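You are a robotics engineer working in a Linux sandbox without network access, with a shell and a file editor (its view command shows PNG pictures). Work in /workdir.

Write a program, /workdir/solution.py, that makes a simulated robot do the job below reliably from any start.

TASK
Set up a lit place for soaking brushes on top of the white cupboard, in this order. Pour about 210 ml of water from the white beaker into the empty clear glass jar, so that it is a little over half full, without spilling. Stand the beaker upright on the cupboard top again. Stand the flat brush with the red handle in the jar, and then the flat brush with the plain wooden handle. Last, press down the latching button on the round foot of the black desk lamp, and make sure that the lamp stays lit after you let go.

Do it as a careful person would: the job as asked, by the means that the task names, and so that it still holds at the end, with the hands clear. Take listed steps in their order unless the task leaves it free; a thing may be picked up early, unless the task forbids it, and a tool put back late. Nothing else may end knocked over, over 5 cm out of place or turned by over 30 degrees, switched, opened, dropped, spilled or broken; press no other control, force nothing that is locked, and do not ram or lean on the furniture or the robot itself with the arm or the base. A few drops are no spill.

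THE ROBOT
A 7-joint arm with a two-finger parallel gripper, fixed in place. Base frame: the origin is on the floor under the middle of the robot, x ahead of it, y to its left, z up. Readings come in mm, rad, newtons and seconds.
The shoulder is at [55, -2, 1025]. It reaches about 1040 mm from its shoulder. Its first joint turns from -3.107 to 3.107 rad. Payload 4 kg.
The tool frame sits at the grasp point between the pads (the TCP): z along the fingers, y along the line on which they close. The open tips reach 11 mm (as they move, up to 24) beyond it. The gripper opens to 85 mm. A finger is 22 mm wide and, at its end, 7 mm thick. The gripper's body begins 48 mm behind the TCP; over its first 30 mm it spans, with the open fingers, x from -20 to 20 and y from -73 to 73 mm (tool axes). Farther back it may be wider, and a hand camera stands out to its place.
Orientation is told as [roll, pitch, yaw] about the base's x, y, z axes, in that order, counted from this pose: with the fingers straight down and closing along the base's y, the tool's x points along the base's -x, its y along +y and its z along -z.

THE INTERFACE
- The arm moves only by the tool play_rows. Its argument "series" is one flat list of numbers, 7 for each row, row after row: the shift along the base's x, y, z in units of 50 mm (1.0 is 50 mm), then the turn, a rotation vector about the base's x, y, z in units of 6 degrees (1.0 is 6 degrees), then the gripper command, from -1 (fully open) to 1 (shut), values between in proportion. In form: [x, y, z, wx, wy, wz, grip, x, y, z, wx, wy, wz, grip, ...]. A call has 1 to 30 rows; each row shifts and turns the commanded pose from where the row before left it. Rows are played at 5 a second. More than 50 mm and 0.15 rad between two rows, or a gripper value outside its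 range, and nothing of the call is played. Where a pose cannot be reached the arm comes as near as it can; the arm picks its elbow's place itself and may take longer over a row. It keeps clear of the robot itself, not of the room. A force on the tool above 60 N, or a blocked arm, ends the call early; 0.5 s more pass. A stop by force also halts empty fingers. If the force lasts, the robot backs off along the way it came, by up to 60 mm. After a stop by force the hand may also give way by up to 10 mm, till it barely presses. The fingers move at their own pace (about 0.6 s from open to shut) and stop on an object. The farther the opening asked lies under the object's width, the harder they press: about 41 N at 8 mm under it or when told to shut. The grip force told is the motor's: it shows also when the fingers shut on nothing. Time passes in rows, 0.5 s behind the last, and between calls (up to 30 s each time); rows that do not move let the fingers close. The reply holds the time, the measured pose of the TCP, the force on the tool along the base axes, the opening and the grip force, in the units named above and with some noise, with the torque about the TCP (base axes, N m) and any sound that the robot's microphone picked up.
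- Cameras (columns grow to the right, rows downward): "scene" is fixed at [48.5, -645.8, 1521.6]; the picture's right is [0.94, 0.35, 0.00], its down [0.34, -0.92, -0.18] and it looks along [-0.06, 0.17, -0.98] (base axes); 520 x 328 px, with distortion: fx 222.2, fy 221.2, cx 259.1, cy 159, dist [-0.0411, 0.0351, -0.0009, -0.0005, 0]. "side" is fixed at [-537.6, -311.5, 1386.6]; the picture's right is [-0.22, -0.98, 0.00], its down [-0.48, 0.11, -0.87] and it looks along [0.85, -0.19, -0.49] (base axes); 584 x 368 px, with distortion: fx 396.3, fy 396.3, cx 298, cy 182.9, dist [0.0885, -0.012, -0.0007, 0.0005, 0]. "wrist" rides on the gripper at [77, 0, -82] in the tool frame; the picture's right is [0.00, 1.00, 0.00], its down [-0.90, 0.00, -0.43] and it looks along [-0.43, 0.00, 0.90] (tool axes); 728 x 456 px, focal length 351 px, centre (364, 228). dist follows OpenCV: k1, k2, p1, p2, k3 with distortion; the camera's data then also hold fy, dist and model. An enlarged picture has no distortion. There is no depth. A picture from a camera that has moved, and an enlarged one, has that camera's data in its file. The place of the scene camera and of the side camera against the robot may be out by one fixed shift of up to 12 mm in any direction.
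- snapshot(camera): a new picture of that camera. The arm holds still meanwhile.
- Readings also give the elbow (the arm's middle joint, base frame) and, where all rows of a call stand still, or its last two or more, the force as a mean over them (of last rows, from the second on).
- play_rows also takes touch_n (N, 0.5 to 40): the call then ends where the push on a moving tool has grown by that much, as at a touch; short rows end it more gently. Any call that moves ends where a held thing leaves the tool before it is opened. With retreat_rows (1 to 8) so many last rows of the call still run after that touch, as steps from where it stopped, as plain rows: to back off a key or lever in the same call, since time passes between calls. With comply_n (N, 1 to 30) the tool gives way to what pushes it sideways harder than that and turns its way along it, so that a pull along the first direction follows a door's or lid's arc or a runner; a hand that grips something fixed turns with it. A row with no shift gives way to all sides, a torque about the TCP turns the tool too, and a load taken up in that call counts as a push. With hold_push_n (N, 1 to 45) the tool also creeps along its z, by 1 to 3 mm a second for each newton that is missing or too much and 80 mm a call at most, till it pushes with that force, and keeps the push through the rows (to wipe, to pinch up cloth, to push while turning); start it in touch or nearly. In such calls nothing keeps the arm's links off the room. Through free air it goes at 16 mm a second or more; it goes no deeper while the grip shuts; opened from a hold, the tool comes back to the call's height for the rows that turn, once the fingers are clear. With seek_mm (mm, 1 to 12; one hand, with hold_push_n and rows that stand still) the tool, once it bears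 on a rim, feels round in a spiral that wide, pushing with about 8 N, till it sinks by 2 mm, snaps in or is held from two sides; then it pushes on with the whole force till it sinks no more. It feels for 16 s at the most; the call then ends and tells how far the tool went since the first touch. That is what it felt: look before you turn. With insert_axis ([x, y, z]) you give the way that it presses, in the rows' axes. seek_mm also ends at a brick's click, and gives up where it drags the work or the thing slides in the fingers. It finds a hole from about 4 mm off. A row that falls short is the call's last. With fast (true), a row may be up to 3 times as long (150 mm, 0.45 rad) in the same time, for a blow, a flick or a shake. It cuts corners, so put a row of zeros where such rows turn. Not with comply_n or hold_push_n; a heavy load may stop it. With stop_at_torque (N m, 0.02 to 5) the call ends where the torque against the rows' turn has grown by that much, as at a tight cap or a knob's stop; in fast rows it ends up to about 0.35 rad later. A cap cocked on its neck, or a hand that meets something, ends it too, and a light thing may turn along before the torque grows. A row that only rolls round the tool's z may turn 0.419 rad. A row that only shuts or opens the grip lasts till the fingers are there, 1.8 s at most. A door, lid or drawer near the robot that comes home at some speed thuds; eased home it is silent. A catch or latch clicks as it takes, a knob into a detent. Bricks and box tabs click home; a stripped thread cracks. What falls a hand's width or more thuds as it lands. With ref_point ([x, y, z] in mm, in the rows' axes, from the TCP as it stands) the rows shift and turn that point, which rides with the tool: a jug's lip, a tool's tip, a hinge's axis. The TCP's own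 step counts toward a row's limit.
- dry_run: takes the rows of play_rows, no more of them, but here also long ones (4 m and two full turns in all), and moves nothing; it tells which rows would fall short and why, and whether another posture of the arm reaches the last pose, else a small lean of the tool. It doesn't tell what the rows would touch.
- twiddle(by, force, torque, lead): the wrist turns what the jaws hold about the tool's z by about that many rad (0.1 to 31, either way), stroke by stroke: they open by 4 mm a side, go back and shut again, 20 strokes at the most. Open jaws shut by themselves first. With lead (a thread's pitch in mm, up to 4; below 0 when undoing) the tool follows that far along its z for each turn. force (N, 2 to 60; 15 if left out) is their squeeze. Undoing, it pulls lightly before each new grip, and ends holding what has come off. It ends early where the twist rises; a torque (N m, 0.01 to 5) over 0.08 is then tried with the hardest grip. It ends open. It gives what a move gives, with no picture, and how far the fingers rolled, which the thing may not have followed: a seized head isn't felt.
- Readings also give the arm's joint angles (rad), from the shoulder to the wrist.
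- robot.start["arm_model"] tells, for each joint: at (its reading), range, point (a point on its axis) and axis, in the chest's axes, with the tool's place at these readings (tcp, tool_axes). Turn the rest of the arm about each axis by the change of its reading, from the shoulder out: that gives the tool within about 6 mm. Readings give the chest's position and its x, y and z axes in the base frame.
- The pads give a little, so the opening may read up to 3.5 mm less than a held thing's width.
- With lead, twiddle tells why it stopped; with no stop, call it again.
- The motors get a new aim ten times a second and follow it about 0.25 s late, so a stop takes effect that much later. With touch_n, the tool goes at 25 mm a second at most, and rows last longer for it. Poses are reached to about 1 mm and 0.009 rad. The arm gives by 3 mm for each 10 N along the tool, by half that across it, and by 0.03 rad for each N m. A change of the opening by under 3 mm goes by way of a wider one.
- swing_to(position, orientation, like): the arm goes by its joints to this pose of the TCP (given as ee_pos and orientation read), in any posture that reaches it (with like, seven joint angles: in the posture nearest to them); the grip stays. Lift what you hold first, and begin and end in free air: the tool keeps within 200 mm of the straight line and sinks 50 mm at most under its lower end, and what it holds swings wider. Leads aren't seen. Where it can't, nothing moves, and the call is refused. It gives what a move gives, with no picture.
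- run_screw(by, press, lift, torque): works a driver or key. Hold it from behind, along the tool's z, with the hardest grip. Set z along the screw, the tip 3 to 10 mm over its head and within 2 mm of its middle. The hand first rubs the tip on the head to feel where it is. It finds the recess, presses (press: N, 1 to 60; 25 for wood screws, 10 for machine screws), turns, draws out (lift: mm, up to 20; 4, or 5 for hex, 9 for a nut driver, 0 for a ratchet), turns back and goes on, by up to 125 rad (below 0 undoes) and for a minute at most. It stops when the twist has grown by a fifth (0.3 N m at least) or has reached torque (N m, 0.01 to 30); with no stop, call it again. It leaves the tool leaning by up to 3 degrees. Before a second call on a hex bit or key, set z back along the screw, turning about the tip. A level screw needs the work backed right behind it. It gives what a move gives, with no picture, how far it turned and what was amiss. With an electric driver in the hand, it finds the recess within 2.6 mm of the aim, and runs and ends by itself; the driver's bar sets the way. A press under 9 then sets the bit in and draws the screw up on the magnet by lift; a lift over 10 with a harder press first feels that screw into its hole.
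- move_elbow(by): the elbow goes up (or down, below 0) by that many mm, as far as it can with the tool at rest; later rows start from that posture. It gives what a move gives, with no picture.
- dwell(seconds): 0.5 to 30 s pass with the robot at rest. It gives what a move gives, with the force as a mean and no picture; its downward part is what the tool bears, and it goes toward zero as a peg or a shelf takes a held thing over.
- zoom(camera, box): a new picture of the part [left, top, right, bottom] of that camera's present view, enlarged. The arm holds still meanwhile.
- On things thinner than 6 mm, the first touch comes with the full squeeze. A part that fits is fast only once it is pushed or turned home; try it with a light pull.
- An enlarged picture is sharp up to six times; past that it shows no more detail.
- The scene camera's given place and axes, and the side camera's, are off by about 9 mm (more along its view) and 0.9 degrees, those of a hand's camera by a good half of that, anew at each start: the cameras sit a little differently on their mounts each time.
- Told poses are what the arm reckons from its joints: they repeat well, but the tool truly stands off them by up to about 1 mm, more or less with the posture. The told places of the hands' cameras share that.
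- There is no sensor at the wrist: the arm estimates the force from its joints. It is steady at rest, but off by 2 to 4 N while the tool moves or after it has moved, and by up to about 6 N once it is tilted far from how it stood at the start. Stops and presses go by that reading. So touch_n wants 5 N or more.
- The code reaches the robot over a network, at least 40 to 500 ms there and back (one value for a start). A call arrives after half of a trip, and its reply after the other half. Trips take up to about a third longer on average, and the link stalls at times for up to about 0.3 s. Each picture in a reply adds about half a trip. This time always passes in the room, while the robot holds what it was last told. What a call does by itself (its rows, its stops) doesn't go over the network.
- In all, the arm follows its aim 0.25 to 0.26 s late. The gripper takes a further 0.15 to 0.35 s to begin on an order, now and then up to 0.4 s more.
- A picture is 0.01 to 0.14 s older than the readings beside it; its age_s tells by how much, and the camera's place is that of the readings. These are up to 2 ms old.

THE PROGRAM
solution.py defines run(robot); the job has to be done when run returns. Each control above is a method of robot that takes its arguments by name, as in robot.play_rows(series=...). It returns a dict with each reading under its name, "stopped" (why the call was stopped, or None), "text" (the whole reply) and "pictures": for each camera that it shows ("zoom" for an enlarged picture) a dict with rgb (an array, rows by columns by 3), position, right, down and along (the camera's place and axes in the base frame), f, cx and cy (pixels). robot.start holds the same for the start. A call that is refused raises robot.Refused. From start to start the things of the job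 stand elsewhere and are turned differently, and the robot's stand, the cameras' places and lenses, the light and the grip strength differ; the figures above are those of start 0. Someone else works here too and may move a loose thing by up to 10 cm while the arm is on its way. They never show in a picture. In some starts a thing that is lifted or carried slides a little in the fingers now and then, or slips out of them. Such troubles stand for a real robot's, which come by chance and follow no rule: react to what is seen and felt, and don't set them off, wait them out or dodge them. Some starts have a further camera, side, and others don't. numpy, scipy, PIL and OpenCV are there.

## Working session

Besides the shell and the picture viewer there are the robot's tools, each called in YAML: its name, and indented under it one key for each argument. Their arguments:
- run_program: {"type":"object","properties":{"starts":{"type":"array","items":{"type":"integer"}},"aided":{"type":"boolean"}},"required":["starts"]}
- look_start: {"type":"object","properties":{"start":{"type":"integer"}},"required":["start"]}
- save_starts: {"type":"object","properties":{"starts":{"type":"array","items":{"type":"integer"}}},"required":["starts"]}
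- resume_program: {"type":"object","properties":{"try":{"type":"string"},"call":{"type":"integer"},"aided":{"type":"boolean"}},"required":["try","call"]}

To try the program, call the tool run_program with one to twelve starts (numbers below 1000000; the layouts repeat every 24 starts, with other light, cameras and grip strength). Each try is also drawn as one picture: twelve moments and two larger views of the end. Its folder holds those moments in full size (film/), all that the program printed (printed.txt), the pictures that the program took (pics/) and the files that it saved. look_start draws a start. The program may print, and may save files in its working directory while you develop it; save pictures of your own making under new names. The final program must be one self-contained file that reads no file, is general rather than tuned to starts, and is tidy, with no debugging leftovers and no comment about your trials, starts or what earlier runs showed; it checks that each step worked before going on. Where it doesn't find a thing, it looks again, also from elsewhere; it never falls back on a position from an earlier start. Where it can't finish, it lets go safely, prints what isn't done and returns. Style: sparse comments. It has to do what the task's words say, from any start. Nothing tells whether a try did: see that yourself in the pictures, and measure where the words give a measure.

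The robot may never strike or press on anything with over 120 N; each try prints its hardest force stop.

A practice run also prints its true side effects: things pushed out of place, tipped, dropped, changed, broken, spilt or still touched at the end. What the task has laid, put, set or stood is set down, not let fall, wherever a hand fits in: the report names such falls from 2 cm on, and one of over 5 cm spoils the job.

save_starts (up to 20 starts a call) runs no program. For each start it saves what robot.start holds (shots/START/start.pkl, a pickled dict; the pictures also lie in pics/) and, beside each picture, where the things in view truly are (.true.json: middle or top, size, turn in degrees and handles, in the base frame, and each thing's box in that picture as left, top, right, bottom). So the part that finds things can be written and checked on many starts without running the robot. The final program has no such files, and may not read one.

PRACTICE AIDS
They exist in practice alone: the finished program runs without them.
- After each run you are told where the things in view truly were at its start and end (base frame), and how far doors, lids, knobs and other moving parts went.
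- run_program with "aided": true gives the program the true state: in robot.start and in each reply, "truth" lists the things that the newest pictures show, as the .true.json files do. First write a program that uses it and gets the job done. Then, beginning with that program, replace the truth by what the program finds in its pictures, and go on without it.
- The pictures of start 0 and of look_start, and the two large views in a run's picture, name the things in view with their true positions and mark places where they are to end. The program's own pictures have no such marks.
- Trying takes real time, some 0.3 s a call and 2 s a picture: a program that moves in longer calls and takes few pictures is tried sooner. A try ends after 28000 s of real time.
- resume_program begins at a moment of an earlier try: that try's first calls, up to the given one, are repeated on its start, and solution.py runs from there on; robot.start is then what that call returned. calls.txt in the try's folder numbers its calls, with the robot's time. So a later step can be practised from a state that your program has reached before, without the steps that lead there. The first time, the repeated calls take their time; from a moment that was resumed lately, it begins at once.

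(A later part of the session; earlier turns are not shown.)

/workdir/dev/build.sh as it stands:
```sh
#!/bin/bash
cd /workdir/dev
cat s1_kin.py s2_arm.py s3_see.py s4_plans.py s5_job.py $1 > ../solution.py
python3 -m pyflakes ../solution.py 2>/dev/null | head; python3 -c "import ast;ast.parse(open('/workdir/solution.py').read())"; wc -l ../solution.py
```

```bash
cd /workdir/dev; cat s4_plans.py
```

```text
# ---------------------------------------------------------------- motions
# A thing has a pose like the tool's. The beaker: middle of the rim, z up its axis, x to the pouring lip.
# A brush: end of the bristles, z along the handle, x out of the flat side that lay uppermost.

PINCH_OPENING, BRUSH_OPENING, CARRY = 42.0, 30.0, 125.0


def relative(tool, thing):
    back = np.swapaxes(tool[1], -1, -2)
    return apply(back, thing[0] - tool[0]), back @ thing[1]


def carried(tool, held):
    return tool[0] + apply(tool[1], held[0]), tool[1] @ held[1]


def holding(thing, held):
    R = thing[1] @ np.swapaxes(held[1], -1, -2)
    return thing[0] - apply(R, held[0]), R


def backed(pose, mm):
    return shifted(pose, -mm * pose[1][..., 2])


def allowed(gap, least, plenty, weight=1.0):
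    return np.where(gap < least, -np.inf, weight * (np.minimum(gap, plenty) - plenty))


def in_reach(arm, poses):
    model = arm.kinematics
    far = np.array([norm(p - R[..., 2] * model.hand - model.shoulder) for p, R in poses])
    return np.where((far.min(0) > 275) & (far.max(0) < model.upper + model.fore - 6), 0, -np.inf)


def beaker_balls():
    ring = heading(np.arange(0, 360, 20))
    return np.vstack([np.c_[ring * (r - 3) - UP * z, np.full(len(ring), 3)]
                      for z, r in ((2, BEAKER_OUT), (40, 46.5), (80, 45), (BEAKER_HEIGHT - 3, 43.5))])


def brush_balls(width):
    head = [(0, y * (width / 2 - 5), z, 5) for y in (-1, 0, 1) for z in (5, 18, 31, 44, 57)]
    return np.array(head + [(0, 0, z, 6) for z in np.linspace(70, BRUSH_LENGTH - 5, 11)])


def plan_look(arm, target, distance, slant, skip=(), unlike=(), like=None, facing=None, beam=25):
    """A posture from which the hand's camera sees the target above the fingers."""
    room = arm.room
    tilt, azimuth, roll, scale = grid(np.clip(slant + np.array([0, -12, 12, 26]), 2, 75), np.arange(0, 360, 30),
                                      np.arange(0, 360, 30), (1.0, 1.25))
    sight = tipped(-UP, heading(azimuth), tilt)
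    R = frame(sight, heading(roll)) @ turn_about([0, 1, 0], CAMERA_TILT - 13)
    camera = target - sight * (distance * scale)[:, None]
    pose = camera - R @ CAMERA_AT, R
    ray = target - sight[:, None] * np.linspace(60, distance, 8)[:, None]
    merit = (allowed(room.gap([pose], arm.balls()), 15, 40) + in_reach(arm, [pose]) - 0.5 * np.abs(tilt - slant)
             - 40 * (scale - 1) - np.maximum(beam - room.distance(ray, skip + ("top",)).min(1), 0)
             + 3 * dot(R[..., 0], -room.out) - 0.2 * arm.overhang(*pose))
    if like is not None:
        merit -= 15 * norm(turn_between(arm.kinematics.forward(like[None])[1], R))
    if facing is not None:
        merit += 25 * dot(heading(roll), facing)
    for other in unlike:
        merit -= 25 * np.maximum(1.4 - norm(turn_between(other, R)), 0)
    found = arm.choose([pose], merit, near=like)
    return found and found[1]


def beaker_grip(place, azimuth, side, lean):
    """The pinch on the wall opposite the lip, and the pose that this gives the beaker."""
    lip = -heading(azimuth)
    ahead = side[..., None] * np.cross(UP, lip)
    rim = place + UP * BEAKER_HEIGHT + 0 * lip
    return (rim - 46 * lip - 12 * UP, frame(tipped(-UP, ahead, lean), ahead)), (rim, frame(UP, lip))


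def sagged(grip, beaker):
    """The beaker's pose once it hangs from the pinch."""
    sag = turn_about(beaker[1][:, 1], 2.3)
    return grip[0] + sag @ (beaker[0] - grip[0]) + 2 * unit(level(grip[1][:, 0])) - beaker[1][:, 0], sag @ beaker[1]


def brimming_tilt(ml):
    """The tilt at which so much water stands level with the beaker's lip."""
    tilts, z = np.arange(89.0, 5, -1), np.arange(BEAKER_FLOOR + 0.5, BEAKER_HEIGHT)[:, None]
    radius = beaker_radius(z)
    wet = np.arccos(np.clip((BEAKER_IN - (BEAKER_HEIGHT - z) / np.tan(np.radians(tilts))) / radius, -1, 1))
    return np.interp(ml, (radius ** 2 * (wet - np.sin(wet) * np.cos(wet))).sum(0) / 1000, tilts)


def over_jar(mouth, way, beyond, tilt, clear=4.0):
    """The tilted beaker, as low as it can be over the jar with its lip so far beyond the middle."""
    R = frame(tipped(UP, way, tilt), way)
    rise = min(BEAKER_HEIGHT * np.cos(np.radians(tilt)), (JAR_OUT + beyond) * np.tan(np.radians(88 - tilt)))
    return mouth + way * beyond + UP * (rise + clear) - R[..., 0] * BEAKER_OUT, R


def way_to_jar(mouth, way, side, ready):
    """From beside the jar, where the camera sees it past the beaker, to just short of pouring."""
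    beside = mouth - 120 * side[..., None] * np.cross(UP, way) + UP * (CARRY + BEAKER_HEIGHT - JAR_HEIGHT)
    return [(beside, frame(UP, way))] + [over_jar(mouth, way, 8, ready * part, clear)
                                         for part, clear in ((0.25, 28), (0.62, 24), (0.88, 14), (1.0, 4))]


def pouring(mouth, way, onset, end):
    """One pose a row. The flow begins and ends briskly, since a trickle runs back along the outer wall."""
    jump = min(13.0, 0.6 * (end - onset))
    rows = [(8, onset - 1), (8, onset + 0.35 * jump), (6, onset + 0.77 * jump), (3, onset + jump)]
    rows += [(0, tilt) for tilt in np.linspace(onset + jump, end, max(2, round((end - onset - jump) / 1.8) + 1))[1:]]
    return [over_jar(mouth, way, *row) for row in rows + [(3, end - 7), (8, end - 13), (14, end - 15)]]


def pour_merits(arm, mouth, way, side, held):
    room = arm.room
    beakers = way_to_jar(mouth, way, side, 43.0) + [over_jar(mouth, way, 0, tilt) for tilt in (60.0, 76.0)]
    tools = [holding(beaker, held) for beaker in beakers]
    merit = (allowed(room.gap(tools, hand_balls(8), ("beaker",)), 5, 25, 1.5) + in_reach(arm, tools)
             + allowed(room.gap(beakers, beaker_balls(), ("beaker", "jar")), 3, 10, 3)
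             - 1.6 * norm(level(mouth - room.places["jar"])))
    return [tools[k] for k in (0, 1, 4, 6)], merit


def pour_options(room, *more):
    azimuth, offset, *more = grid(np.arange(0, 360, 10), (0, 4, 8, 12), *more)
    return room.places["jar"] + UP * JAR_HEIGHT + room.out * offset[:, None], azimuth, *more


def plan_pour(arm, held, side):
    mouth, azimuth = pour_options(arm.room)
    way = heading(azimuth)
    found = arm.choose(*pour_merits(arm, mouth, way, np.full(len(way), side), held), from_here=True)
    return found and (mouth[found[0]] - arm.room.places["jar"], way[found[0]])


def way_to_beaker(grip):
    return [shifted(backed(grip, 55), UP * 60), backed(grip, 55), grip, shifted(grip, UP * CARRY)]


def plan_beaker(arm):
    """A pinch from which the pouring can follow without letting go."""
    room = arm.room
    mouth, pour_azimuth, side, lean = pour_options(room, (-1, 1), (25, 35))
    held = relative(*beaker_grip(room.places["beaker"], pour_azimuth + 180, side, lean))
    pour_keys, pour_merit = pour_merits(arm, mouth, heading(pour_azimuth), side, held)
    best_offset = pour_merit.reshape(36, 4, 4).max(1, keepdims=True).repeat(4, 1).ravel()
    possible = np.flatnonzero(np.isfinite(pour_merit) & (pour_merit == best_offset))
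    index, swing = grid(possible, (0, -30, 30, -60, 60, -100, 100))
    options = pour_azimuth[index] + 180 + swing, side[index], lean[index]
    keys = way_to_beaker(beaker_grip(room.places["beaker"], *options)[0])
    merit = (pour_merit[index] + allowed(room.gap(keys, whole_hand(PINCH_OPENING), ("beaker",)), 5, 25, 1.5)
             + in_reach(arm, keys) - 0.04 * np.abs(swing) - 0.2 * (lean[index] - 25))
    found = arm.choose(keys + picked(pour_keys, index), merit)
    return found and ([v[found[0]] for v in options], *found[1:])


def free_spots(room, home, held, brushes):
    """Shifts from the beaker's first place, none towards the near end of the top, at which it can be set down."""
    along, out = grid((0, 30, 60), (0, -30, 30, -60, 60, -110, 110))
    shifts = room.along * along[:, None] + room.out * out[:, None]
    places = home[0] + shifts, np.broadcast_to(home[1], (len(shifts), 3, 3))
    free = np.min([room.gap([places], beaker_balls(), ("beaker", "top")), lying_gap(places[0], brushes) - BEAKER_OUT,
                   room.gap(way_to_beaker(holding(places, held)), whole_hand(PINCH_OPENING), ("beaker",)),
                   dot(room.front - places[0], room.out) - 40], 0)
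    return shifts[np.argsort(norm(shifts) + 30 * np.maximum(2 - free, 0))[:4]]


def brush_grip(brush, at, lean, roll, side):
    """Pads across the brush so far from its tip, with their lowest corner just over the top."""
    way = -brush[1][..., 2]
    R = turn_about(way, roll) @ frame(tipped(-UP, way, lean), -side[..., None] * way)
    ends = brush[0] - way * at[..., None] + UP * (1.5 - BRUSH_THICKNESS / 2)
    rise = 11 * np.abs(R[..., 2, 0]) + 13 * np.abs(R[..., 2, 1])
    return ends + UP * rise[..., None] - R[..., 2] * finger_reach(11), R


def way_to_brush(grip):
    return [shifted(backed(grip, 70), UP * 60), backed(grip, 45), grip,
            shifted(grip, UP * 30), shifted(backed(grip, 30), UP * 130)]


def brush_grip_merits(arm, keys):
    room = arm.room
    return (allowed(room.gap(keys, hand_balls(BRUSH_OPENING)), 4, 15, 2) + in_reach(arm, keys)
            + allowed(room.gap(keys, finger_balls(BRUSH_OPENING), ("top",)), 3, 10, 2))


def standing_brush(jar, azimuth, lean, inset, twist, width):
    """The tip on the jar's floor and the handle inset from the rim; twist turns the flat side from the leaning way."""
    way = heading(azimuth)
    R = frame(tipped(UP, way, lean), heading(azimuth + twist))
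    foot = JAR_IN - inset - (JAR_HEIGHT - JAR_FLOOR) * np.tan(np.radians(lean))
    rise = JAR_FLOOR + BRUSH_THICKNESS / 2 * np.abs(R[..., 2, 0]) + width / 2 * np.abs(R[..., 2, 1])
    return jar + way * foot[..., None] + UP * rise[..., None], R


def way_into_jar(jar, brush, held):
    down, way = holding(brush, held), unit(level(brush[1][..., 2]))
    entry = way * np.maximum(dot(jar - brush[0], way), 0)[..., None]
    return [shifted(down, entry + UP * (JAR_HEIGHT + 30)), shifted(down, entry + UP * (JAR_HEIGHT - 15)), down,
            backed(down, 45), shifted(backed(down, 70), UP * 60)]


def standing_options(arm, held, width, leans, insets):
    room, jar, balls = arm.room, arm.room.places["jar"], brush_balls(width)
    *options, twist, back = grid(np.arange(0, 360, 15), leans, insets, (0, -22, 22, -45, 45), (0, 180))
    options.append(twist + back)
    brush = standing_brush(jar, *options, width)
    keys = way_into_jar(jar, brush, held)
    points = brush[0][:, None] + balls[:, :3] @ brush[1].swapaxes(1, 2)
    inside = (JAR_IN - norm(level(points - jar)) - balls[:, 3])[:, balls[:, 2] < 60].min(1)
    brushes = [carried(key, held) for key in keys[:3]]
    merit = (allowed(room.gap(keys, whole_hand(BRUSH_OPENING)), 4, 20, 1.5) + in_reach(arm, keys)
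             + allowed(room.gap(brushes, balls, ("jar", "top", "standing")), 3, 12, 1.5)
             + allowed(inside, 2, 6, 3) - 0.15 * np.abs(twist))
    for tip, end in room.standing:
        passed = points[:, None] + UP * np.arange(0, JAR_HEIGHT + 30, 12)[:, None, None]
        neck = tip + 0.26 * (end - tip)
        gaps = np.minimum(segment_distance(passed, tip, end) - 6, segment_distance(passed, tip, neck) - 12)
        merit += allowed((gaps - balls[:, 3]).min((1, 2)), -9, 4, 3)
    return options, keys, merit


def plan_standing(arm, held, width, blocked=()):
    """The first brush is leant as it will come to rest; the second goes in steeply beside it."""
    room = arm.room
    options, keys, merit = standing_options(arm, held, width, (4,), (9, 13, 17))
    if not room.standing:
        second = np.maximum(merit.reshape(24, -1).max(1), -40)
        beside = np.max([np.roll(second, k) for k in (-7, -6, -5, 5, 6, 7)], 0)
        options, keys, merit = standing_options(arm, held, width, (28, 20, 12), (9,))
        at_rest = room.from_wall(room.places["jar"] + heading(options[0]) * 92)
        merit += beside[options[0] // 15] + 0.5 * (options[1] - 28) + 0.3 * np.minimum(at_rest, 0)
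    for azimuth in blocked:
        merit -= 40 * ramp(dot(heading(options[0]), heading(azimuth)), 0.5, 1)
    found = arm.choose(keys, merit)
    return found and ([v[found[0]] for v in options], *found[1:])


def lying_gap(points, others):
    """Free space between points and the brushes that lie about."""
    return np.min([np.full(points.shape[:-1], 99.0)] + [
        segment_distance(level(points), level(p), level(p + R[:, 2] * length)) - half
        for p, R in others for length, half in ((60, 15), (BRUSH_LENGTH, 7))], 0)


def brush_grip_options(arm, brush, others, *options):
    keys = way_to_brush(brush_grip(brush, *options))
    p, R = keys[2]
    pads = p[:, None] + finger_balls(BRUSH_OPENING)[[0, 3, 6, 9], :3] @ R.swapaxes(1, 2)
    beside = allowed(lying_gap(pads, others).min(1) - 5, 1, 8, 2)
    return keys, brush_grip_merits(arm, keys) + beside - 1.2 * np.abs(options[2])


def plan_brush(arm, brush, others, width):
    """A grip from which the camera sees the handle's end and neck, and the brush can be stood in the jar."""
    best = (-50, None)
    for lean, spots in ((20, (150, 140, 160, 130)), (30, (150, 140, 160, 130)), (12, (140, 130))):
        options = grid(spots, (lean,), (0, -8, 8), (1,))
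        keys, merit = brush_grip_options(arm, brush, others, *options)
        merit += -0.6 * abs(lean - 22) - 0.3 * np.abs(options[0] - 150)
        found = merit.max() > best[0] and arm.choose(keys, merit)
        if found and found[2] > best[0]:
            chosen = [v[found[0]] for v in options]
            then = plan_standing(arm, relative(brush_grip(brush, *chosen), brush), width)
            mark = then and found[2] + max(then[2], -25)
            if then and mark > best[0]:
                best = mark, (chosen, found[1], mark)
    return best[1]


def plan_relay(arm, brush, others, width):
    """For a brush that lies awkwardly: any grip on it, and a better place to lay it."""
    room, balls = arm.room, brush_balls(width)
    ends = [dot(room.places[name] - room.front, room.along) for name in ("beaker", "jar", "foot")]
    along, back, azimuth = grid(np.arange(min(ends) + 100, max(ends), 40), np.arange(60, 380, 40),
                                np.arange(0, 360, 20))
    places = lying_brush(room.front + room.along * along[:, None] - room.out * back[:, None], heading(azimuth))
    points = places[0][:, None] + places[1][:, None, :, 2] * np.linspace(0, BRUSH_LENGTH, 9)[:, None]
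    free = np.min([room.distance(points, ("top",)) - 12, lying_gap(points, others),
                   dot(room.front - points, room.out)], 0).min(1)
    usual = [np.full(len(free), v) for v in (150, 20, 0, 1)]
    liking = (allowed(free, 22, 40) + brush_grip_options(arm, places, others, *usual)[1]
              - 0.04 * norm(points[:, 4] - brush_middle(brush)) - 2 * norm(turn_between(brush[1], places[1])))
    options = grid((85, 75, 100, 120, 140), (0, -15, 15, -30, 30, -45), (0, -8, 8), (1, -1))
    keys, merit = brush_grip_options(arm, brush, others, *options)
    keys, merit = keys[:4], merit - 0.15 * np.abs(options[0] - 85) - 0.25 * np.abs(options[1])
    held, least = relative(keys[2], brush), min(room.gap([brush], balls, ("top",)) - 1, 8)
    for i in np.argsort(-liking)[:40]:
        place = places[0][i], places[1][i]
        if not np.isfinite(liking[i]):
            break
        carry = way_to_lay(keys[3], holding(place, held))
        aloft = [carried(pose, held) for pose in subdivide([keys[3]] + carry[:2], 40, 0.25)]
        more = (brush_grip_options(arm, place, others, *options)[1]
                + allowed(room.gap(aloft, balls, ("top",)), least, 8)
                + allowed(room.gap(subdivide([keys[3]] + carry, 40, 0.25), hand_balls(12)), 4, 15))
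        found = arm.choose(keys + carry, merit + more)
        then = found and plan_brush(arm, place, others, width)
        if then and then[2] > -38:
            return [v[found[0]] for v in options], found[1], place
    return None


def way_to_lay(lifted, down):
    towards = unit(level(down[0] - lifted[0])) * np.minimum(norm(level(down[0] - lifted[0])), 45)[..., None]
    return [shifted(lifted, towards + UP * 10), shifted(down, UP * 40), down]


def way_to_button(button, azimuth, lean):
    ahead = heading(azimuth)
    R = frame(tipped(-UP, ahead, lean), ahead)
    touch = button - R[..., 2] * finger_reach(0) + R[..., 0] * 9, R
    return [shifted(backed(touch, 60), UP * 20), shifted(touch, UP * 12), shifted(touch, -UP * 4)]


def plan_button(arm, button):
    options = grid(np.arange(0, 360, 15), (15, 22, 30, 38))
    keys = way_to_button(button, *options)
    merit = allowed(arm.room.gap(keys, hand_balls(0)), 6, 25, 1.5) + in_reach(arm, keys) - 0.5 * options[1]
    found = arm.choose(keys, merit)
    return found and ([v[found[0]] for v in options], *found[1:])
```

```bash
cd /workdir/dev; cat s5_job.py
```

```text
# ---------------------------------------------------------------- the job

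TITLES = {"beaker": "the beaker", "jar": "the jar", "foot": "the lamp",
          "red": "the red brush", "wood": "the wooden brush"}
WIDTHS = {"red": 24.0, "wood": 30.0}
POUR_LAG = 7.6


class Eye:
    """Finds things with the hand's camera and keeps the room's model up to date."""

    def __init__(self, robot, arm):
        self.robot, self.arm, self.room = robot, arm, None
        self.mount = np.zeros(6)
        self.sightings = {name: [] for name in RINGS}
        self.lying = {}

    def see(self):
        picture = self.robot.snapshot(camera="wrist")["pictures"]["wrist"]
        return View(picture, self.mount, self.arm.measured, self.arm.opening)

    def look(self, *place, **wishes):
        """A view as plan_look is asked for it, or None if the hand cannot get there."""
        q = plan_look(self.arm, *place, **wishes)
        if q is None:
            return None
        try:
            self.arm.travel(q)
        except NoWay:
            return None
        return self.see()

    def middle(self, name):
        if name in self.room.places:
            return self.room.places[name] + UP * RINGS[name].height
        return brush_middle(self.lying[name]) if name in self.lying else None

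    def strip(self, point, half_length):
        """A rectangle over the whole depth of the top."""
        room = self.room
        middle = room.front + room.along * dot(point - room.front, room.along) - room.out * (TOP_DEPTH / 2 - 15)
        return middle, (room.along, room.out), (half_length, TOP_DEPTH / 2 + 20)

    def spot(self, name, views, anywhere=False):
        """Notes where the views show a thing, if they do; it is sought near its last place or anywhere."""
        if name in WIDTHS:
            areas = [self.strip(view.aim(), 450) if anywhere else self.strip(self.middle(name), 240) for view in views]
            brush, _, sure = max((search_brush(view, name, *area) for view, area in zip(views, areas)),
                                 key=lambda found: found[1])
            if brush is not None and (sure or anywhere):
                self.lying[name] = brush
                return True
            return False
        ring, series, seen = RINGS[name], self.sightings[name], []
        for view in views:
            area = self.strip(view.aim(), 520) if anywhere else (self.middle(name), np.eye(3), (115, 115))
            centre, radius, share = search_ring(view, ring, *area)
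            if share > ring.least_share:
                seen.append((share, view, centre, trace_ring(view, ring, centre, radius)))
        for _, view, centre, pixels in sorted(seen, key=lambda found: found[0]):
            place = at_height(centre, TOP) if pixels is None else ring_place(view, ring, pixels)[0]
            if series and norm(place - self.room.places[name]) > 25:
                series.clear()
            self.room.places[name] = place
            if pixels is not None:
                series.append((view, ring, pixels))
        return bool(seen)

    def sweep(self, names, further=0.0, nearer=0.0):
        """Looks over the top, with the views shifted further along it and nearer to its front by so much."""
        room, views = self.room, []
        start = room.front + room.along * (dot(self.arm.kinematics.shoulder - room.front, room.along) + further)
        for along, back in ((30, 330), (60, 170), (260, 250)):
            view = self.look(start + room.along * along - room.out * (back - nearer), 420, 15, facing=-room.out)
            if view:
                views.append(view)
                self.spot("foot", [view], "foot" not in room.places)
        if not views:
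            raise Failed("the hand cannot look over the top")
        for name in names:
            self.spot(name, views, True)
        return views

    def find(self, name, distance, slant, unlike=(), like=None):
        """A near view of a thing. Where it does not show, the hand looks from other sides and over the whole top."""
        unlike, misses = list(unlike), 0
        for _ in range(8):
            if misses in (2, 4, 6) or self.middle(name) is None:
                self.sweep([name], *((120, 0), (-50, 60), (70, 130), (0, 0))[misses // 2])
            target, wider = self.middle(name), misses % 2
            view = target is not None and self.look(target, distance * (1 + 0.3 * wider), slant + 12 * wider, (name,),
                                                    unlike, like, beam=45 if name in RINGS else 25)
            if not view or not self.spot(name, [view]):
                misses += 1
                unlike.append(self.arm.pose[1])
            elif norm(self.middle(name) - target) < 45:
                return view
        raise Failed(f"{TITLES[name]} is not to be seen")

    def find_cupboard(self):
        arm, pictures = self.arm, self.robot.start["pictures"]
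        shoulder, (p, R) = arm.kinematics.shoulder, arm.pose
        views = [View(pictures["wrist"], self.mount, arm.measured, arm.opening)]
        inward = unit(level(shoulder - p))
        front = find_front(views, shoulder)
        for roll, pitch in ((50, 0), (-50, 0), (0, 25), (0, -25)):
            if front is None:
                arm.move([(p + 40 * (inward + UP), turn_about(np.cross(inward, UP), pitch) @ turn_about(UP, roll) @ R)])
                views.append(self.see())
                front = find_front(views, shoulder)
        if front is None:
            raise Failed("the cupboard is not to be seen")
        fixed = [View(picture) for camera, picture in pictures.items() if camera != "wrist"]
        self.room = arm.room = Room(*front, [view.told[0] for view in fixed])
        for view in sorted(fixed, key=lambda view: -view.told[1][2, 2]) + views:
            centre, _, share = search_ring(view, RINGS["foot"], *self.strip(shoulder, 900))
            if share > RINGS["foot"].least_share:
                self.room.places["foot"] = at_height(centre, TOP)

    def note_front(self, views):
        front = find_front(views, self.arm.kinematics.shoulder)
        if front:
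            self.room.set_front(*front)

    def survey(self):
        """Finds everything, and the camera's offset on its mount from how the rims show in different views."""
        room, names = self.room, ("jar", "beaker")
        views = self.sweep(names)
        self.note_front(views)
        for name in names:
            self.find(name, 190, 8)
            self.find(name, 240, 30, [self.arm.pose[1]])
        series = [self.sightings[name] for name in names]
        if min(map(len, series)) < 2:
            raise Failed("the rims do not show clearly")
        self.mount[:] = fit_mount(series)
        places = np.array([[ring_place(*sighting)[0] for sighting in sightings[-2:]] for sightings in series])
        if norm(places[:, 0] - places[:, 1]).max() > 3:
            for sightings in series:
                sightings.clear()
            raise Failed("the views do not agree")
        room.places.update(zip(names, places.mean(1)))
        self.note_front(views)
        for name in ("foot", *WIDTHS):
            self.spot(name, views, True)

    def water_in(self, name):
        """The millilitres in the jar or the beaker, once two views agree on the level; else None."""
        heights, unlike = [], []
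        for slant in (32, 24, 40, 32, 20, 36):
            view = self.find(name, 230, slant, unlike)
            unlike.append(self.arm.pose[1])
            height = water_level(view, name, self.room.places[name])
            if height is not None:
                agreeing = [other for other in heights if abs(other - height) < 2.5]
                if agreeing:
                    return water_ml(name, np.mean(agreeing + [height]))
                heights.append(height)
        return None

    def standing(self, name, views=()):
        """The ends of a brush if it stands in the jar, else None."""
        views, unlike = list(views), []
        for slant in (35, 45, 25):
            view = self.look(self.room.places["jar"] + UP * 120, 310, slant, skip=("jar", "standing"), unlike=unlike)
            unlike.append(self.arm.pose[1])
            if view and self.spot("jar", [view]):
                views = views[-1:] + [view]
                ends, mark = search_standing(views, name, self.room.places["jar"])
                if mark > 0.47:
                    return ends
        return None

    def find_button(self):
        """The button's top, once two views agree on it. While it is in doubt, the whole foot is kept in view."""
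        view, foot, unlike = self.find("foot", 280, 25), self.room.places["foot"], []
        button, margin = search_button(view, foot)
        for slant in (15, 40, 28, 15, 35, 22):
            view = self.look(button if margin > 0.12 else foot + UP * BUTTON_HEIGHT, 180, slant, ("foot",), unlike)
            unlike.append(self.arm.pose[1])
            if view:
                before, (button, margin) = button, search_button(view, foot)
                if margin > 0.1 and norm(button - before) < 6:
                    return button
        raise Failed("the lamp's button is not to be seen")


class Job:
    def __init__(self, robot):
        self.robot, self.arm = robot, Arm(robot)
        self.eye = Eye(robot, self.arm)
        self.holds, self.held, self.home, self.way = None, None, None, []
        self.has_tipped, self.reached_jar, self.missed, self.blocked = False, False, 0, []
        self.unlit, self.faults = None, []

    @property
    def room(self):
        return self.arm.room

    def persist(self, step, tries):
        """Repeats a step, from a safe state, till it goes through."""
        for attempt in range(tries):
            try:
                return step(attempt)
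            except (Failed, self.robot.Refused) as trouble:
                if attempt == tries - 1:
                    raise
                print(f"Trying again: {trouble}.")
                self.recover()

    def hold(self, name, held):
        self.holds, self.held, self.arm.load = name, held, np.zeros((0, 4))
        if name in WIDTHS:
            balls = brush_balls(WIDTHS[name])
            self.arm.load = np.c_[held[0] + balls[:, :3] @ held[1].T, balls[:, 3]]

    def has_lost_hold(self):
        return self.holds is not None and self.arm.opening < 2.5

    def check_hold(self):
        if self.has_lost_hold():
            raise Failed("the fingers are empty")

    def back_out(self):
        way, self.way = self.way, []
        self.arm.retrace(way)

    def release(self, opening, way):
        self.arm.open_to(opening)
        self.hold(None, None)
        self.way = way
        self.back_out()

    def recover(self):
        self.arm.wait(1.0)
        if self.has_lost_hold():
            print(f"{TITLES[self.holds].capitalize()} has slipped out of the fingers.")
        if self.holds is None or self.has_lost_hold():
            self.release(max(self.arm.opening, PINCH_OPENING if self.holds == "beaker" else BRUSH_OPENING), self.way)
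        elif self.holds == "beaker":
            self.set_beaker_down()
        else:
            self.back_out()

    def let_go(self):
        self.recover()
        if self.holds:
            self.put_brush_back()

    def get_bearings(self):
        self.eye.find_cupboard()
        self.persist(lambda _: self.eye.survey(), 3)

    # ---- pouring

    def fill_jar(self):
        eye, at_first, filled = self.eye, 0.0, 0.0
        for _ in range(7):
            water = self.persist(lambda _: eye.water_in("beaker"), 2) or at_first - filled
            if water <= 0:
                raise Failed("the water in the beaker is not to be seen")
            at_first, self.has_tipped = at_first or water, False
            try:
                self.pour(self.take_beaker(), water, WANTED_ML - filled)
                self.set_beaker_down()
            except (Failed, self.robot.Refused) as trouble:
                print(f"Pouring was interrupted: {trouble}.")
                self.recover()
                self.persist(lambda _: eye.find("jar", 220, 12), 2)
            if not self.has_tipped:
                continue
            left, in_jar = self.persist(lambda _: (eye.water_in("beaker"), eye.water_in("jar")), 2)
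            if left is None and in_jar is None:
                raise Failed("the water is not to be seen")
            filled = max(in_jar or 0, 0 if left is None else filled + water - left)
            if filled > WANTED_ML - 25:
                print(f"The jar holds about {in_jar or filled:.0f} ml.")
                if left and in_jar and at_first - left - in_jar > 20:
                    self.faults.append(f"about {at_first - left - in_jar:.0f} ml of water seem to have been spilled")
                return
        raise Failed("too little water has reached the jar")

    def take_beaker(self):
        """Pinches the beaker's wall and lifts it; tells on which side of the lip the camera is."""
        arm, room, eye = self.arm, self.room, self.eye
        plan, expected = plan_beaker(arm), room.places["beaker"]
        if not plan:
            raise Failed("the beaker is out of reach")
        options, q, _ = plan
        arm.open_to(PINCH_OPENING)
        arm.travel(q)
        self.way = way_to_beaker(beaker_grip(expected, *options)[0])[:3]
        arm.move(self.way[:2], 20)
        if not eye.spot("beaker", [eye.see()]) or norm(room.places["beaker"] - expected) > 8:
            raise Failed("the beaker has been moved")
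        grip, self.home = beaker_grip(room.places["beaker"], *options)
        *self.way, lifted = way_to_beaker(grip)
        arm.move([grip], 8, touch_n=9)
        arm.open_to(0)
        if not 4 < arm.opening < 13:
            arm.open_to(PINCH_OPENING)
            raise Failed("the fingers have missed the beaker's wall")
        self.hold("beaker", relative(grip, sagged(grip, self.home)))
        self.way = [lifted, grip]
        arm.move([shifted(grip, UP * 25)], 8)
        self.see_past_beaker()
        arm.move([lifted], 20)
        self.way = []
        return options[1]

    def see_past_beaker(self):
        """Measures how the beaker hangs, and gives the view of all else."""
        self.check_hold()
        view, tool = self.eye.see(), self.arm.measured
        self.hold("beaker", beaker_in_hand(view, tool, self.held) or self.held)
        view.hide([beaker_balls()[:, :3] * [1.08, 1.08, 1] + UP * 2], carried(tool, self.held))
        return view

    def carry(self, beakers, mm, rad):
        self.arm.move([holding(beaker, self.held) for beaker in beakers], mm, rad)

    def pour(self, side, water, wanted):
        room, onset, doubted = self.room, brimming_tilt(water), False
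        for _ in range(5):
            plan, expected = plan_pour(self.arm, self.held, side), room.places["jar"]
            if not plan:
                raise Failed("the beaker cannot be tipped over the jar")
            offset, way = plan
            self.carry(way_to_jar(expected + offset, way, side, onset - 5)[:1], 18, 0.06)
            if not self.eye.spot("jar", [self.see_past_beaker()]):
                raise Failed("the jar has been moved")
            if norm(room.places["jar"] - expected) > 6:
                doubted = False
                continue
            mouth = room.places["jar"] + offset
            path = way_to_jar(mouth, way, side, onset - 5)
            self.way = [holding(beaker, self.held) for beaker in path]
            self.carry(path[1:3], 15, 0.045)
            self.carry(path[3:4], 10, 0.03)
            self.see_past_beaker()
            self.carry(path[4:], 4, 0.01)
            self.arm.wait(1.5)
            if ring_shows(self.see_past_beaker(), RINGS["jar"], room.places["jar"]) or doubted:
                break
            doubted = True
            self.back_out()
        else:
            raise Failed("the jar does not stay in place")
        self.has_tipped = True
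        rows = pouring(mouth, way, onset, brimming_tilt(water - wanted) + POUR_LAG)
        if self.arm.play([holding(beaker, self.held) for beaker in rows]):
            self.arm.wait(2.0)
        self.carry([over_jar(mouth, way, 12, onset - 13, 18)], 10, 0.04)
        self.way = self.way[:3]
        self.back_out()

    def set_beaker_down(self):
        """Stands the beaker where it stood, or as near to there as the top is free."""
        arm, room = self.arm, self.room
        self.back_out()
        for shift in free_spots(room, self.home, self.held, self.eye.lying.values()):
            place = shifted(self.home, shift)
            self.carry([shifted(place, UP * CARRY)], 20, 0.08)
            self.see_past_beaker()
            down = holding(place, self.held)
            self.way = [shifted(down, UP * CARRY), down]
            if arm.follow([shifted(down, UP * 12)], 10, touch_n=9):
                arm.follow([shifted(down, -UP * 10)], 2, touch_n=8)
            if arm.pose[0][2] - down[0][2] < 10 or self.has_lost_hold():
                room.places["beaker"] = at_height(place[0], TOP)
                return self.release(PINCH_OPENING, way_to_beaker(arm.pose)[:3])
            self.back_out()
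        raise Failed("there is no room for the beaker")

    # ---- the brushes

    def stand_brush(self, name):
        self.reached_jar, self.missed, self.blocked = False, 0, []

        def attempt(_):
            if self.holds is None and not (self.reached_jar and self.stands(name)):
                self.reached_jar = False
                self.fetch(name)
            if self.holds and not self.stands(name, [self.insert(name)]):
                raise Failed(f"{TITLES[name]} does not stand in the jar")

        self.persist(attempt, 8)

    def stands(self, name, views=()):
        ends = self.eye.standing(name, views)
        self.room.standing = self.room.standing[:list(WIDTHS).index(name)]
        if ends is not None:
            self.room.standing.append(ends)
            self.eye.lying.pop(name, None)
        return ends is not None

    def fetch(self, name):
        """Takes a brush up by its handle; one that lies awkwardly is first laid down anew."""
        arm, eye = self.arm, self.eye
        for _ in range(3):
            view = eye.find(name, 300, 8)
            for other in set(eye.lying) - {name}:
                eye.spot(other, [view])
            scene = eye.lying[name], [brush for other, brush in eye.lying.items() if other != name], WIDTHS[name]
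            plan = plan_brush(arm, *scene)
            if plan:
                self.pick(name, *plan[:2])
                return self.back_out()
            plan = plan_relay(arm, *scene)
            if not plan:
                break
            self.pick(name, *plan[:2])
            self.lay(plan[2])
        raise Failed(f"{TITLES[name]} cannot be gripped where it lies")

    def pick(self, name, options, q):
        arm, expected = self.arm, self.eye.lying[name]
        arm.open_to(BRUSH_OPENING)
        arm.travel(q)
        self.way = way_to_brush(brush_grip(expected, *options))[:3]
        arm.move(self.way[:2], 20)
        line = brush_middle(expected), -expected[1][:, 2]
        brush, mark, _ = fit_lying(self.eye.see(), name, *line, np.arange(-6, 7, 2.0))
        if mark < 0.42 or norm(brush[0] - expected[0]) > 9:
            raise Failed(f"{TITLES[name]} has been moved")
        *self.way, low, high = way_to_brush(brush_grip(brush, *options))
        grip = self.way[2]
        arm.move([shifted(grip, UP * 7)], 8, touch_n=9)
        arm.follow([shifted(grip, -UP * 9)], 1.5, touch_n=6)
        if arm.pose[0][2] - grip[0][2] > 4.5:
            raise Failed(f"something is in the way of the fingers at {TITLES[name]}")
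        closing_drop = 1.0 - 10 * abs(grip[1][2, 1])
        arm.move([shifted(arm.pose, UP * (1.0 + closing_drop - 0.7 * min(self.missed, 2)))], 3)
        arm.open_to(0)
        if not 6 < arm.opening < 13.5:
            self.missed += 1
            raise Failed(f"the fingers have missed {TITLES[name]}")
        self.hold(name, relative(arm.measured, brush))
        self.home, self.way = (brush, q), [high, low, grip]
        arm.move([low], 8)

    def see_brush(self, view):
        """Measures how the brush sits in the fingers, and tells by how much that has changed."""
        self.check_hold()
        before = self.held
        held, mark = brush_in_hand(View(view.picture, view.mount), self.arm.measured, self.holds, before)
        if mark > 0.3:
            self.hold(self.holds, held)
        return norm(self.held[0] - before[0])

    def lay(self, place):
        arm, name, down = self.arm, self.holds, holding(place, self.held)
        self.way = [shifted(arm.pose, UP * 80), arm.pose, *way_to_lay(arm.pose, down)]
        arm.move(self.way[2:4], 20)
        self.way = [shifted(down, UP * 100), down]
        if arm.follow([shifted(down, UP * 7)], 8, touch_n=9):
            arm.follow([shifted(down, -UP * 1.5)], 1.5, touch_n=6)
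        self.eye.lying[name] = place
        self.release(BRUSH_OPENING, way_to_brush(arm.pose)[:3])

    def put_brush_back(self):
        place, q = self.home
        self.arm.travel(q)
        self.lay(place)

    def insert(self, name):
        """Lowers the brush to the jar's floor and lets go; gives a view from the withdrawn hand."""
        arm, room, width = self.arm, self.room, WIDTHS[name]

        def planned():
            plan = plan_standing(arm, self.held, width, self.blocked)
            if not plan:
                self.put_brush_back()
                raise Failed(f"{TITLES[name]} cannot be stood up from this grip")
            return plan

        expected = room.places["jar"]
        view = self.eye.find("jar", 300, 20, like=planned()[1])
        self.see_brush(view)
        if room.standing and norm(room.places["jar"] - expected) > 10:
            self.stands("red", [view])
        self.reached_jar = True
        for _ in range(3):
            plan = planned()
            arm.travel(plan[1])
            if self.see_brush(self.eye.see()) < 12:
                break
        goal = standing_brush(room.places["jar"], *plan[0], width)
        above, entry, down, *away = way_into_jar(room.places["jar"], goal, self.held)
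        self.way = [above, entry, down]
        arm.move([above], 12)
        if arm.follow([entry, shifted(down, UP * 8)], 8, touch_n=7):
            arm.follow([shifted(down, -UP * 8)], 1.5, touch_n=5)
        self.check_hold()
        if arm.pose[0][2] - down[0][2] > 15:
            self.blocked.append(plan[0][0])
            raise Failed(f"{TITLES[name]} has met something in the jar")
        arm.move([shifted(arm.pose, UP * 1.5)], 2)
        self.release(BRUSH_OPENING, away[::-1] + [arm.pose])
        room.standing.append((goal[0], goal[0] + goal[1][:, 2] * BRUSH_LENGTH))
        return self.eye.see()

    # ---- the lamp

    def light_lamp(self):
        def attempt(count):
            if not self.lamp_is_lit():
                self.press_button(min(11 + 5 * count, 26))
                if not self.lamp_is_lit():
                    raise Failed("the lamp has not stayed lit")

        self.persist(attempt, 5)

    def lamp_is_lit(self):
        """Compares the view with the one taken from the same place before the first press."""
        if self.unlit is None:
            return False
        q, dark = self.unlit
        self.arm.open_to(0)
        self.arm.travel(q)
        self.arm.wait(3.0)
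        return brightening(dark, self.eye.see()) > 0.15

    def press_button(self, force):
        arm, eye = self.arm, self.eye
        button = eye.find_button()
        plan = plan_button(arm, button)
        if not plan:
            raise Failed("the lamp's button is out of reach")
        options, q, _ = plan
        arm.open_to(0)
        arm.travel(q)
        view = eye.see()
        self.unlit = self.unlit or (q, view)
        seen, margin = search_button(view, self.room.places["foot"])
        if margin > 0.1 and norm(seen - button) < 5:
            button = (button + seen) / 2
        hover, near, pressed = self.way = way_to_button(button, *options)
        arm.move([hover, near], 8, touch_n=9)
        arm.follow([shifted(pressed, -UP * (2 + 0.45 * force))], 1.5, touch_n=force)
        self.back_out()

    def check_jar(self):
        self.arm.open_to(85)
        for name in WIDTHS:
            if self.eye.standing(name) is None:
                raise Failed(f"{TITLES[name]} no longer stands in the jar")


def run(robot):
    job = Job(robot)
    steps = [("finding the things", job.get_bearings),
             ("pouring the water and standing the beaker down", job.fill_jar),
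             ("standing the red brush in the jar", lambda: job.stand_brush("red")),
             ("standing the wooden brush in the jar", lambda: job.stand_brush("wood")),
             ("switching the lamp on", job.light_lamp),
             ("checking that the brushes still stand", job.check_jar)]
    for done, (_, step) in enumerate(steps):
        try:
            step()
        except (Failed, robot.Refused) as trouble:
            print(f"Stopped: {trouble}. Not done: {'; '.join(title for title, _ in steps[done:])}.")
            try:
                job.let_go()
            except (Failed, robot.Refused) as trouble:
                print(f"The hand could not be cleared: {trouble}.")
            return
    print(", but ".join(["Both brushes stand in the water and the lamp is lit", *job.faults]) + ".")
```

```bash
cd /workdir/dev; cat trace.py ends.py margins.py; ls ../runs
```

```text
# ---- development trace
import pickle as _pickle, time as _time, traceback as _tb
np.set_printoptions(precision=2, suppress=True, linewidth=220)
_out, _log, _state = open('out.txt', 'w'), [], {'T': {}, 'stack': [], 'clock': 0, 'calls': 0}
def _fmt(v):
    if isinstance(v, View): return 'V%d' % [e[1] is v.picture for e in _log].index(True) if any(e[1] is v.picture for e in _log) else 'V'
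    if isinstance(v, np.ndarray): return 'R' if v.shape == (3, 3) else str(v.round(2)) if v.size < 10 else f'<{v.shape}>'
    if isinstance(v, (float, np.floating)): return '%.2f' % v
    if isinstance(v, Ring): return v.kind + str(int(v.radius))
    if isinstance(v, (list, tuple)): return '(' + ','.join(_fmt(x) for x in v[:5]) + ')'
    if isinstance(v, (str, int, bool, np.integer, np.bool_, type(None))): return str(v)
    return '.'
def _say(*a): print('%5.0f' % _state['clock'], ' ' * len(_state['stack']) + ' '.join(map(str, a)), file=_out, flush=True)
def _wrap(f, name, brief):
    def g(*a, **k):
        args = ' '.join(x for x in (_fmt(v) for v in a) if x != '.')
        if not brief: _say('>', name, args[:90]); _state['stack'].append(name)
        t = _time.process_time()
        try: r = f(*a, **k)
        except Exception as e:
            _say('!', name, repr(e)); raise
        finally:
            if not brief: _state['stack'].pop()
        t = _time.process_time() - t
        if brief or r is not None: _say('=', name, args[:22] if brief else '', '->', _fmt(r), '%.1fs' % t if t > 1 else '')
        return r
    return g
for _n in 'find_front search_ring ring_place_ ring_shows fit_mount water_level search_brush brush_in_hand beaker_in_hand search_standing search_button brightening plan_beaker plan_pour plan_brush plan_relay plan_button'.split():
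    if _n in globals(): globals()[_n] = _wrap(globals()[_n], _n, True)
for _c, _ns in ((Eye, 'sweep find survey water_in standing find_button find_cupboard'), (Job, 'recover fill_jar take_beaker pour set_beaker_down stand_brush fetch pick lay insert press_button check_jar put_brush_back')):
    for _n in _ns.split():
        if hasattr(_c, _n): setattr(_c, _n, _wrap(getattr(_c, _n), _n, False))
_NAMES = {'beaker': 'white beaker', 'jar': 'water jar', 'red': 'red flat brush', 'wood': 'wooden paste brush'}
_spot = Eye.spot
def _spot2(s, name, views, anywhere=False):
    ok = _spot(s, name, views, anywhere); t = _state['T'].get(_NAMES.get(name))
    _say('spot', name, ok, _fmt(s.middle(name)), 'err ' + _fmt((s.middle(name) - t['centre'])[:2].round(1)) if ok and t else '')
    return ok
Eye.spot = _spot2
class _Robot:
    def __init__(s, r):
        s.r, s.start, s.Refused = r, r.start, r.Refused; s.note(r.start)
    def note(s, rep):
        for t in rep.get('truth', []):
            k = t['name'] + ('_top' if 'top' in t else ''); old = _state['T'].get(k)
            if old and k in _NAMES.values() and norm(np.subtract(t['centre'], old['centre'])) > 6: _say('TRUTH', k, old['centre'], '->', t['centre'], t.get('yaw'), t.get('tilt'))
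            _state['T'][k] = t
    def __getattr__(s, n):
        def f(**k):
            _state['calls'] += 1
            try: rep = getattr(s.r, n)(**k)
            except s.Refused as e: _say('REFUSED', n, e); raise
            _state['clock'] = rep.get('clock', _state['clock'])
            if n in ('snapshot', 'zoom'):
                s.note(rep); j = _state['job']
                _log.append(('/'.join(_state['stack'][-2:]), list(rep['pictures'].values())[0], dict(_state['T']), j.arm.measured, j.arm.opening, j.held, j.eye.mount.copy()))
                _say('pic', len(_log) - 1, 'call', _state['calls'])
            elif rep['stopped'] or 'heard' in rep['text'] or 'touch_n' in k or (n == 'play_rows' and len(k['series']) == 7):
                _say(n, 'call', _state['calls'], 'at', np.array(rep['ee_pos']), 'F', rep['contact_force'], 'op', rep['opening'], rep['stopped'] or '', *[l for l in rep['text'].splitlines() if 'heard' in l])
            return rep
        return f
_init = Job.__init__
def _init2(s, robot): _state['job'] = s; _init(s, robot)
Job.__init__ = _init2
_run = run
def run(robot):
    try: _run(_Robot(robot))
    except Exception: print(_tb.format_exc()[-900:]); _say(_tb.format_exc())
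    _pickle.dump(_log, open('log.pkl', 'wb'))
import sys,glob,cv2,numpy as np
ims=[]
for r in sorted(glob.glob(f'/workdir/runs/{sys.argv[1]}_*')):
    fs=sorted(f for f in glob.glob(r+'/film/*.png'))
    sc=[f for f in fs if 'wrist' not in f]
    a,b=cv2.imread(sc[0]),cv2.imread(sc[-1])
    im=np.hstack([cv2.resize(x,(300,190),interpolation=cv2.INTER_AREA) for x in (a,b)]); cv2.putText(im,r.split('start')[1],(5,18),0,0.6,(0,255,255),2); ims.append(im)
while len(ims)%3: ims.append(ims[0]*0)
cv2.imwrite('/workdir/pics/a.png',np.vstack([np.hstack(ims[i:i+3]) for i in range(0,len(ims),3)]))
import sys,glob,re
for r in sorted(sum((glob.glob(f'/workdir/runs/{a}_*') for a in sys.argv[1:]),[])):
    t=open(r+'/out.txt').read(); L=t.splitlines()
    last=lambda key:[re.findall(r'(-?\d+\.\d+)\)?\s*(?:\d+\.\ds)?\s*$',l)[0] for l in L if key in l and re.findall(r'(-?\d+\.\d+)\)?\s*(?:\d+\.\ds)?\s*$',l)]
    miss=[l.split('spot ')[1].split()[0] for l in L if 'spot ' in l and 'False' in l and 'foot' not in l]
    print(r.split('start')[1],'pics',t.count(' pic '),'ref',t.count('REFUSED'),'relay',t.count('= plan_relay'),'miss',''.join(m[0] for m in miss),'bk None',len([l for l in L if 'beaker_in_hand' in l and 'None' in l]),
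      'ringF',len([l for l in L if 'ring_shows' in l and 'False' in l]),'wl None',len([l for l in L if 'water_level' in l and 'None' in l]),
      'hand',min(last('= brush_in_hand')or['-']),'stand',' '.join(last('= search_standing')),'btn',' '.join(last('= search_button')),'lit',' '.join(last('= brightening')), 'heard', ''.join(x[0] for x in re.findall(r'heard: (\w+)',t)))
003_start0
004_start0
005_start8
006_start8
007_start32
007_start56
007_start8
007_start80
010_start16
010_start8
011_start3
011_start8
012_start8
013_start8
014_start8
015_start8
016_start100
016_start102
016_start109
016_start112
016_start113
016_start96
017_start113
017_start96
018_start121
018_start122
018_start124
018_start126
018_start127
018_start96
019_start123
019_start125
019_start128
019_start129
019_start130
019_start131
019_start132
019_start133
019_start134
019_start135
019_start136
019_start137
020_start128
021_start128
022_start128
023_start113
023_start123
023_start126
023_start128
023_start133
023_start136
024_start113
024_start123
024_start126
024_start128
024_start133
024_start136
025_start113
025_start123
025_start126
025_start128
025_start133
025_start136
026_start138
026_start139
026_start140
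026_start141
026_start142
026_start143
026_start144
026_start145
026_start146
026_start147
026_start148
026_start149
032_start141
032_start150
032_start151
032_start152
032_start153
032_start154
032_start155
032_start156
032_start157
032_start158
032_start159
032_start160
033_start161
033_start162
033_start163
033_start164
033_start165
033_start166
033_start167
033_start168
033_start169
033_start170
033_start171
033_start172
```

```bash
cd /workdir/dev; ./build.sh trace.py; python3 ends.py 033; awk 'length>120' s*_*.py
```

```text
1826 ../solution.py
```

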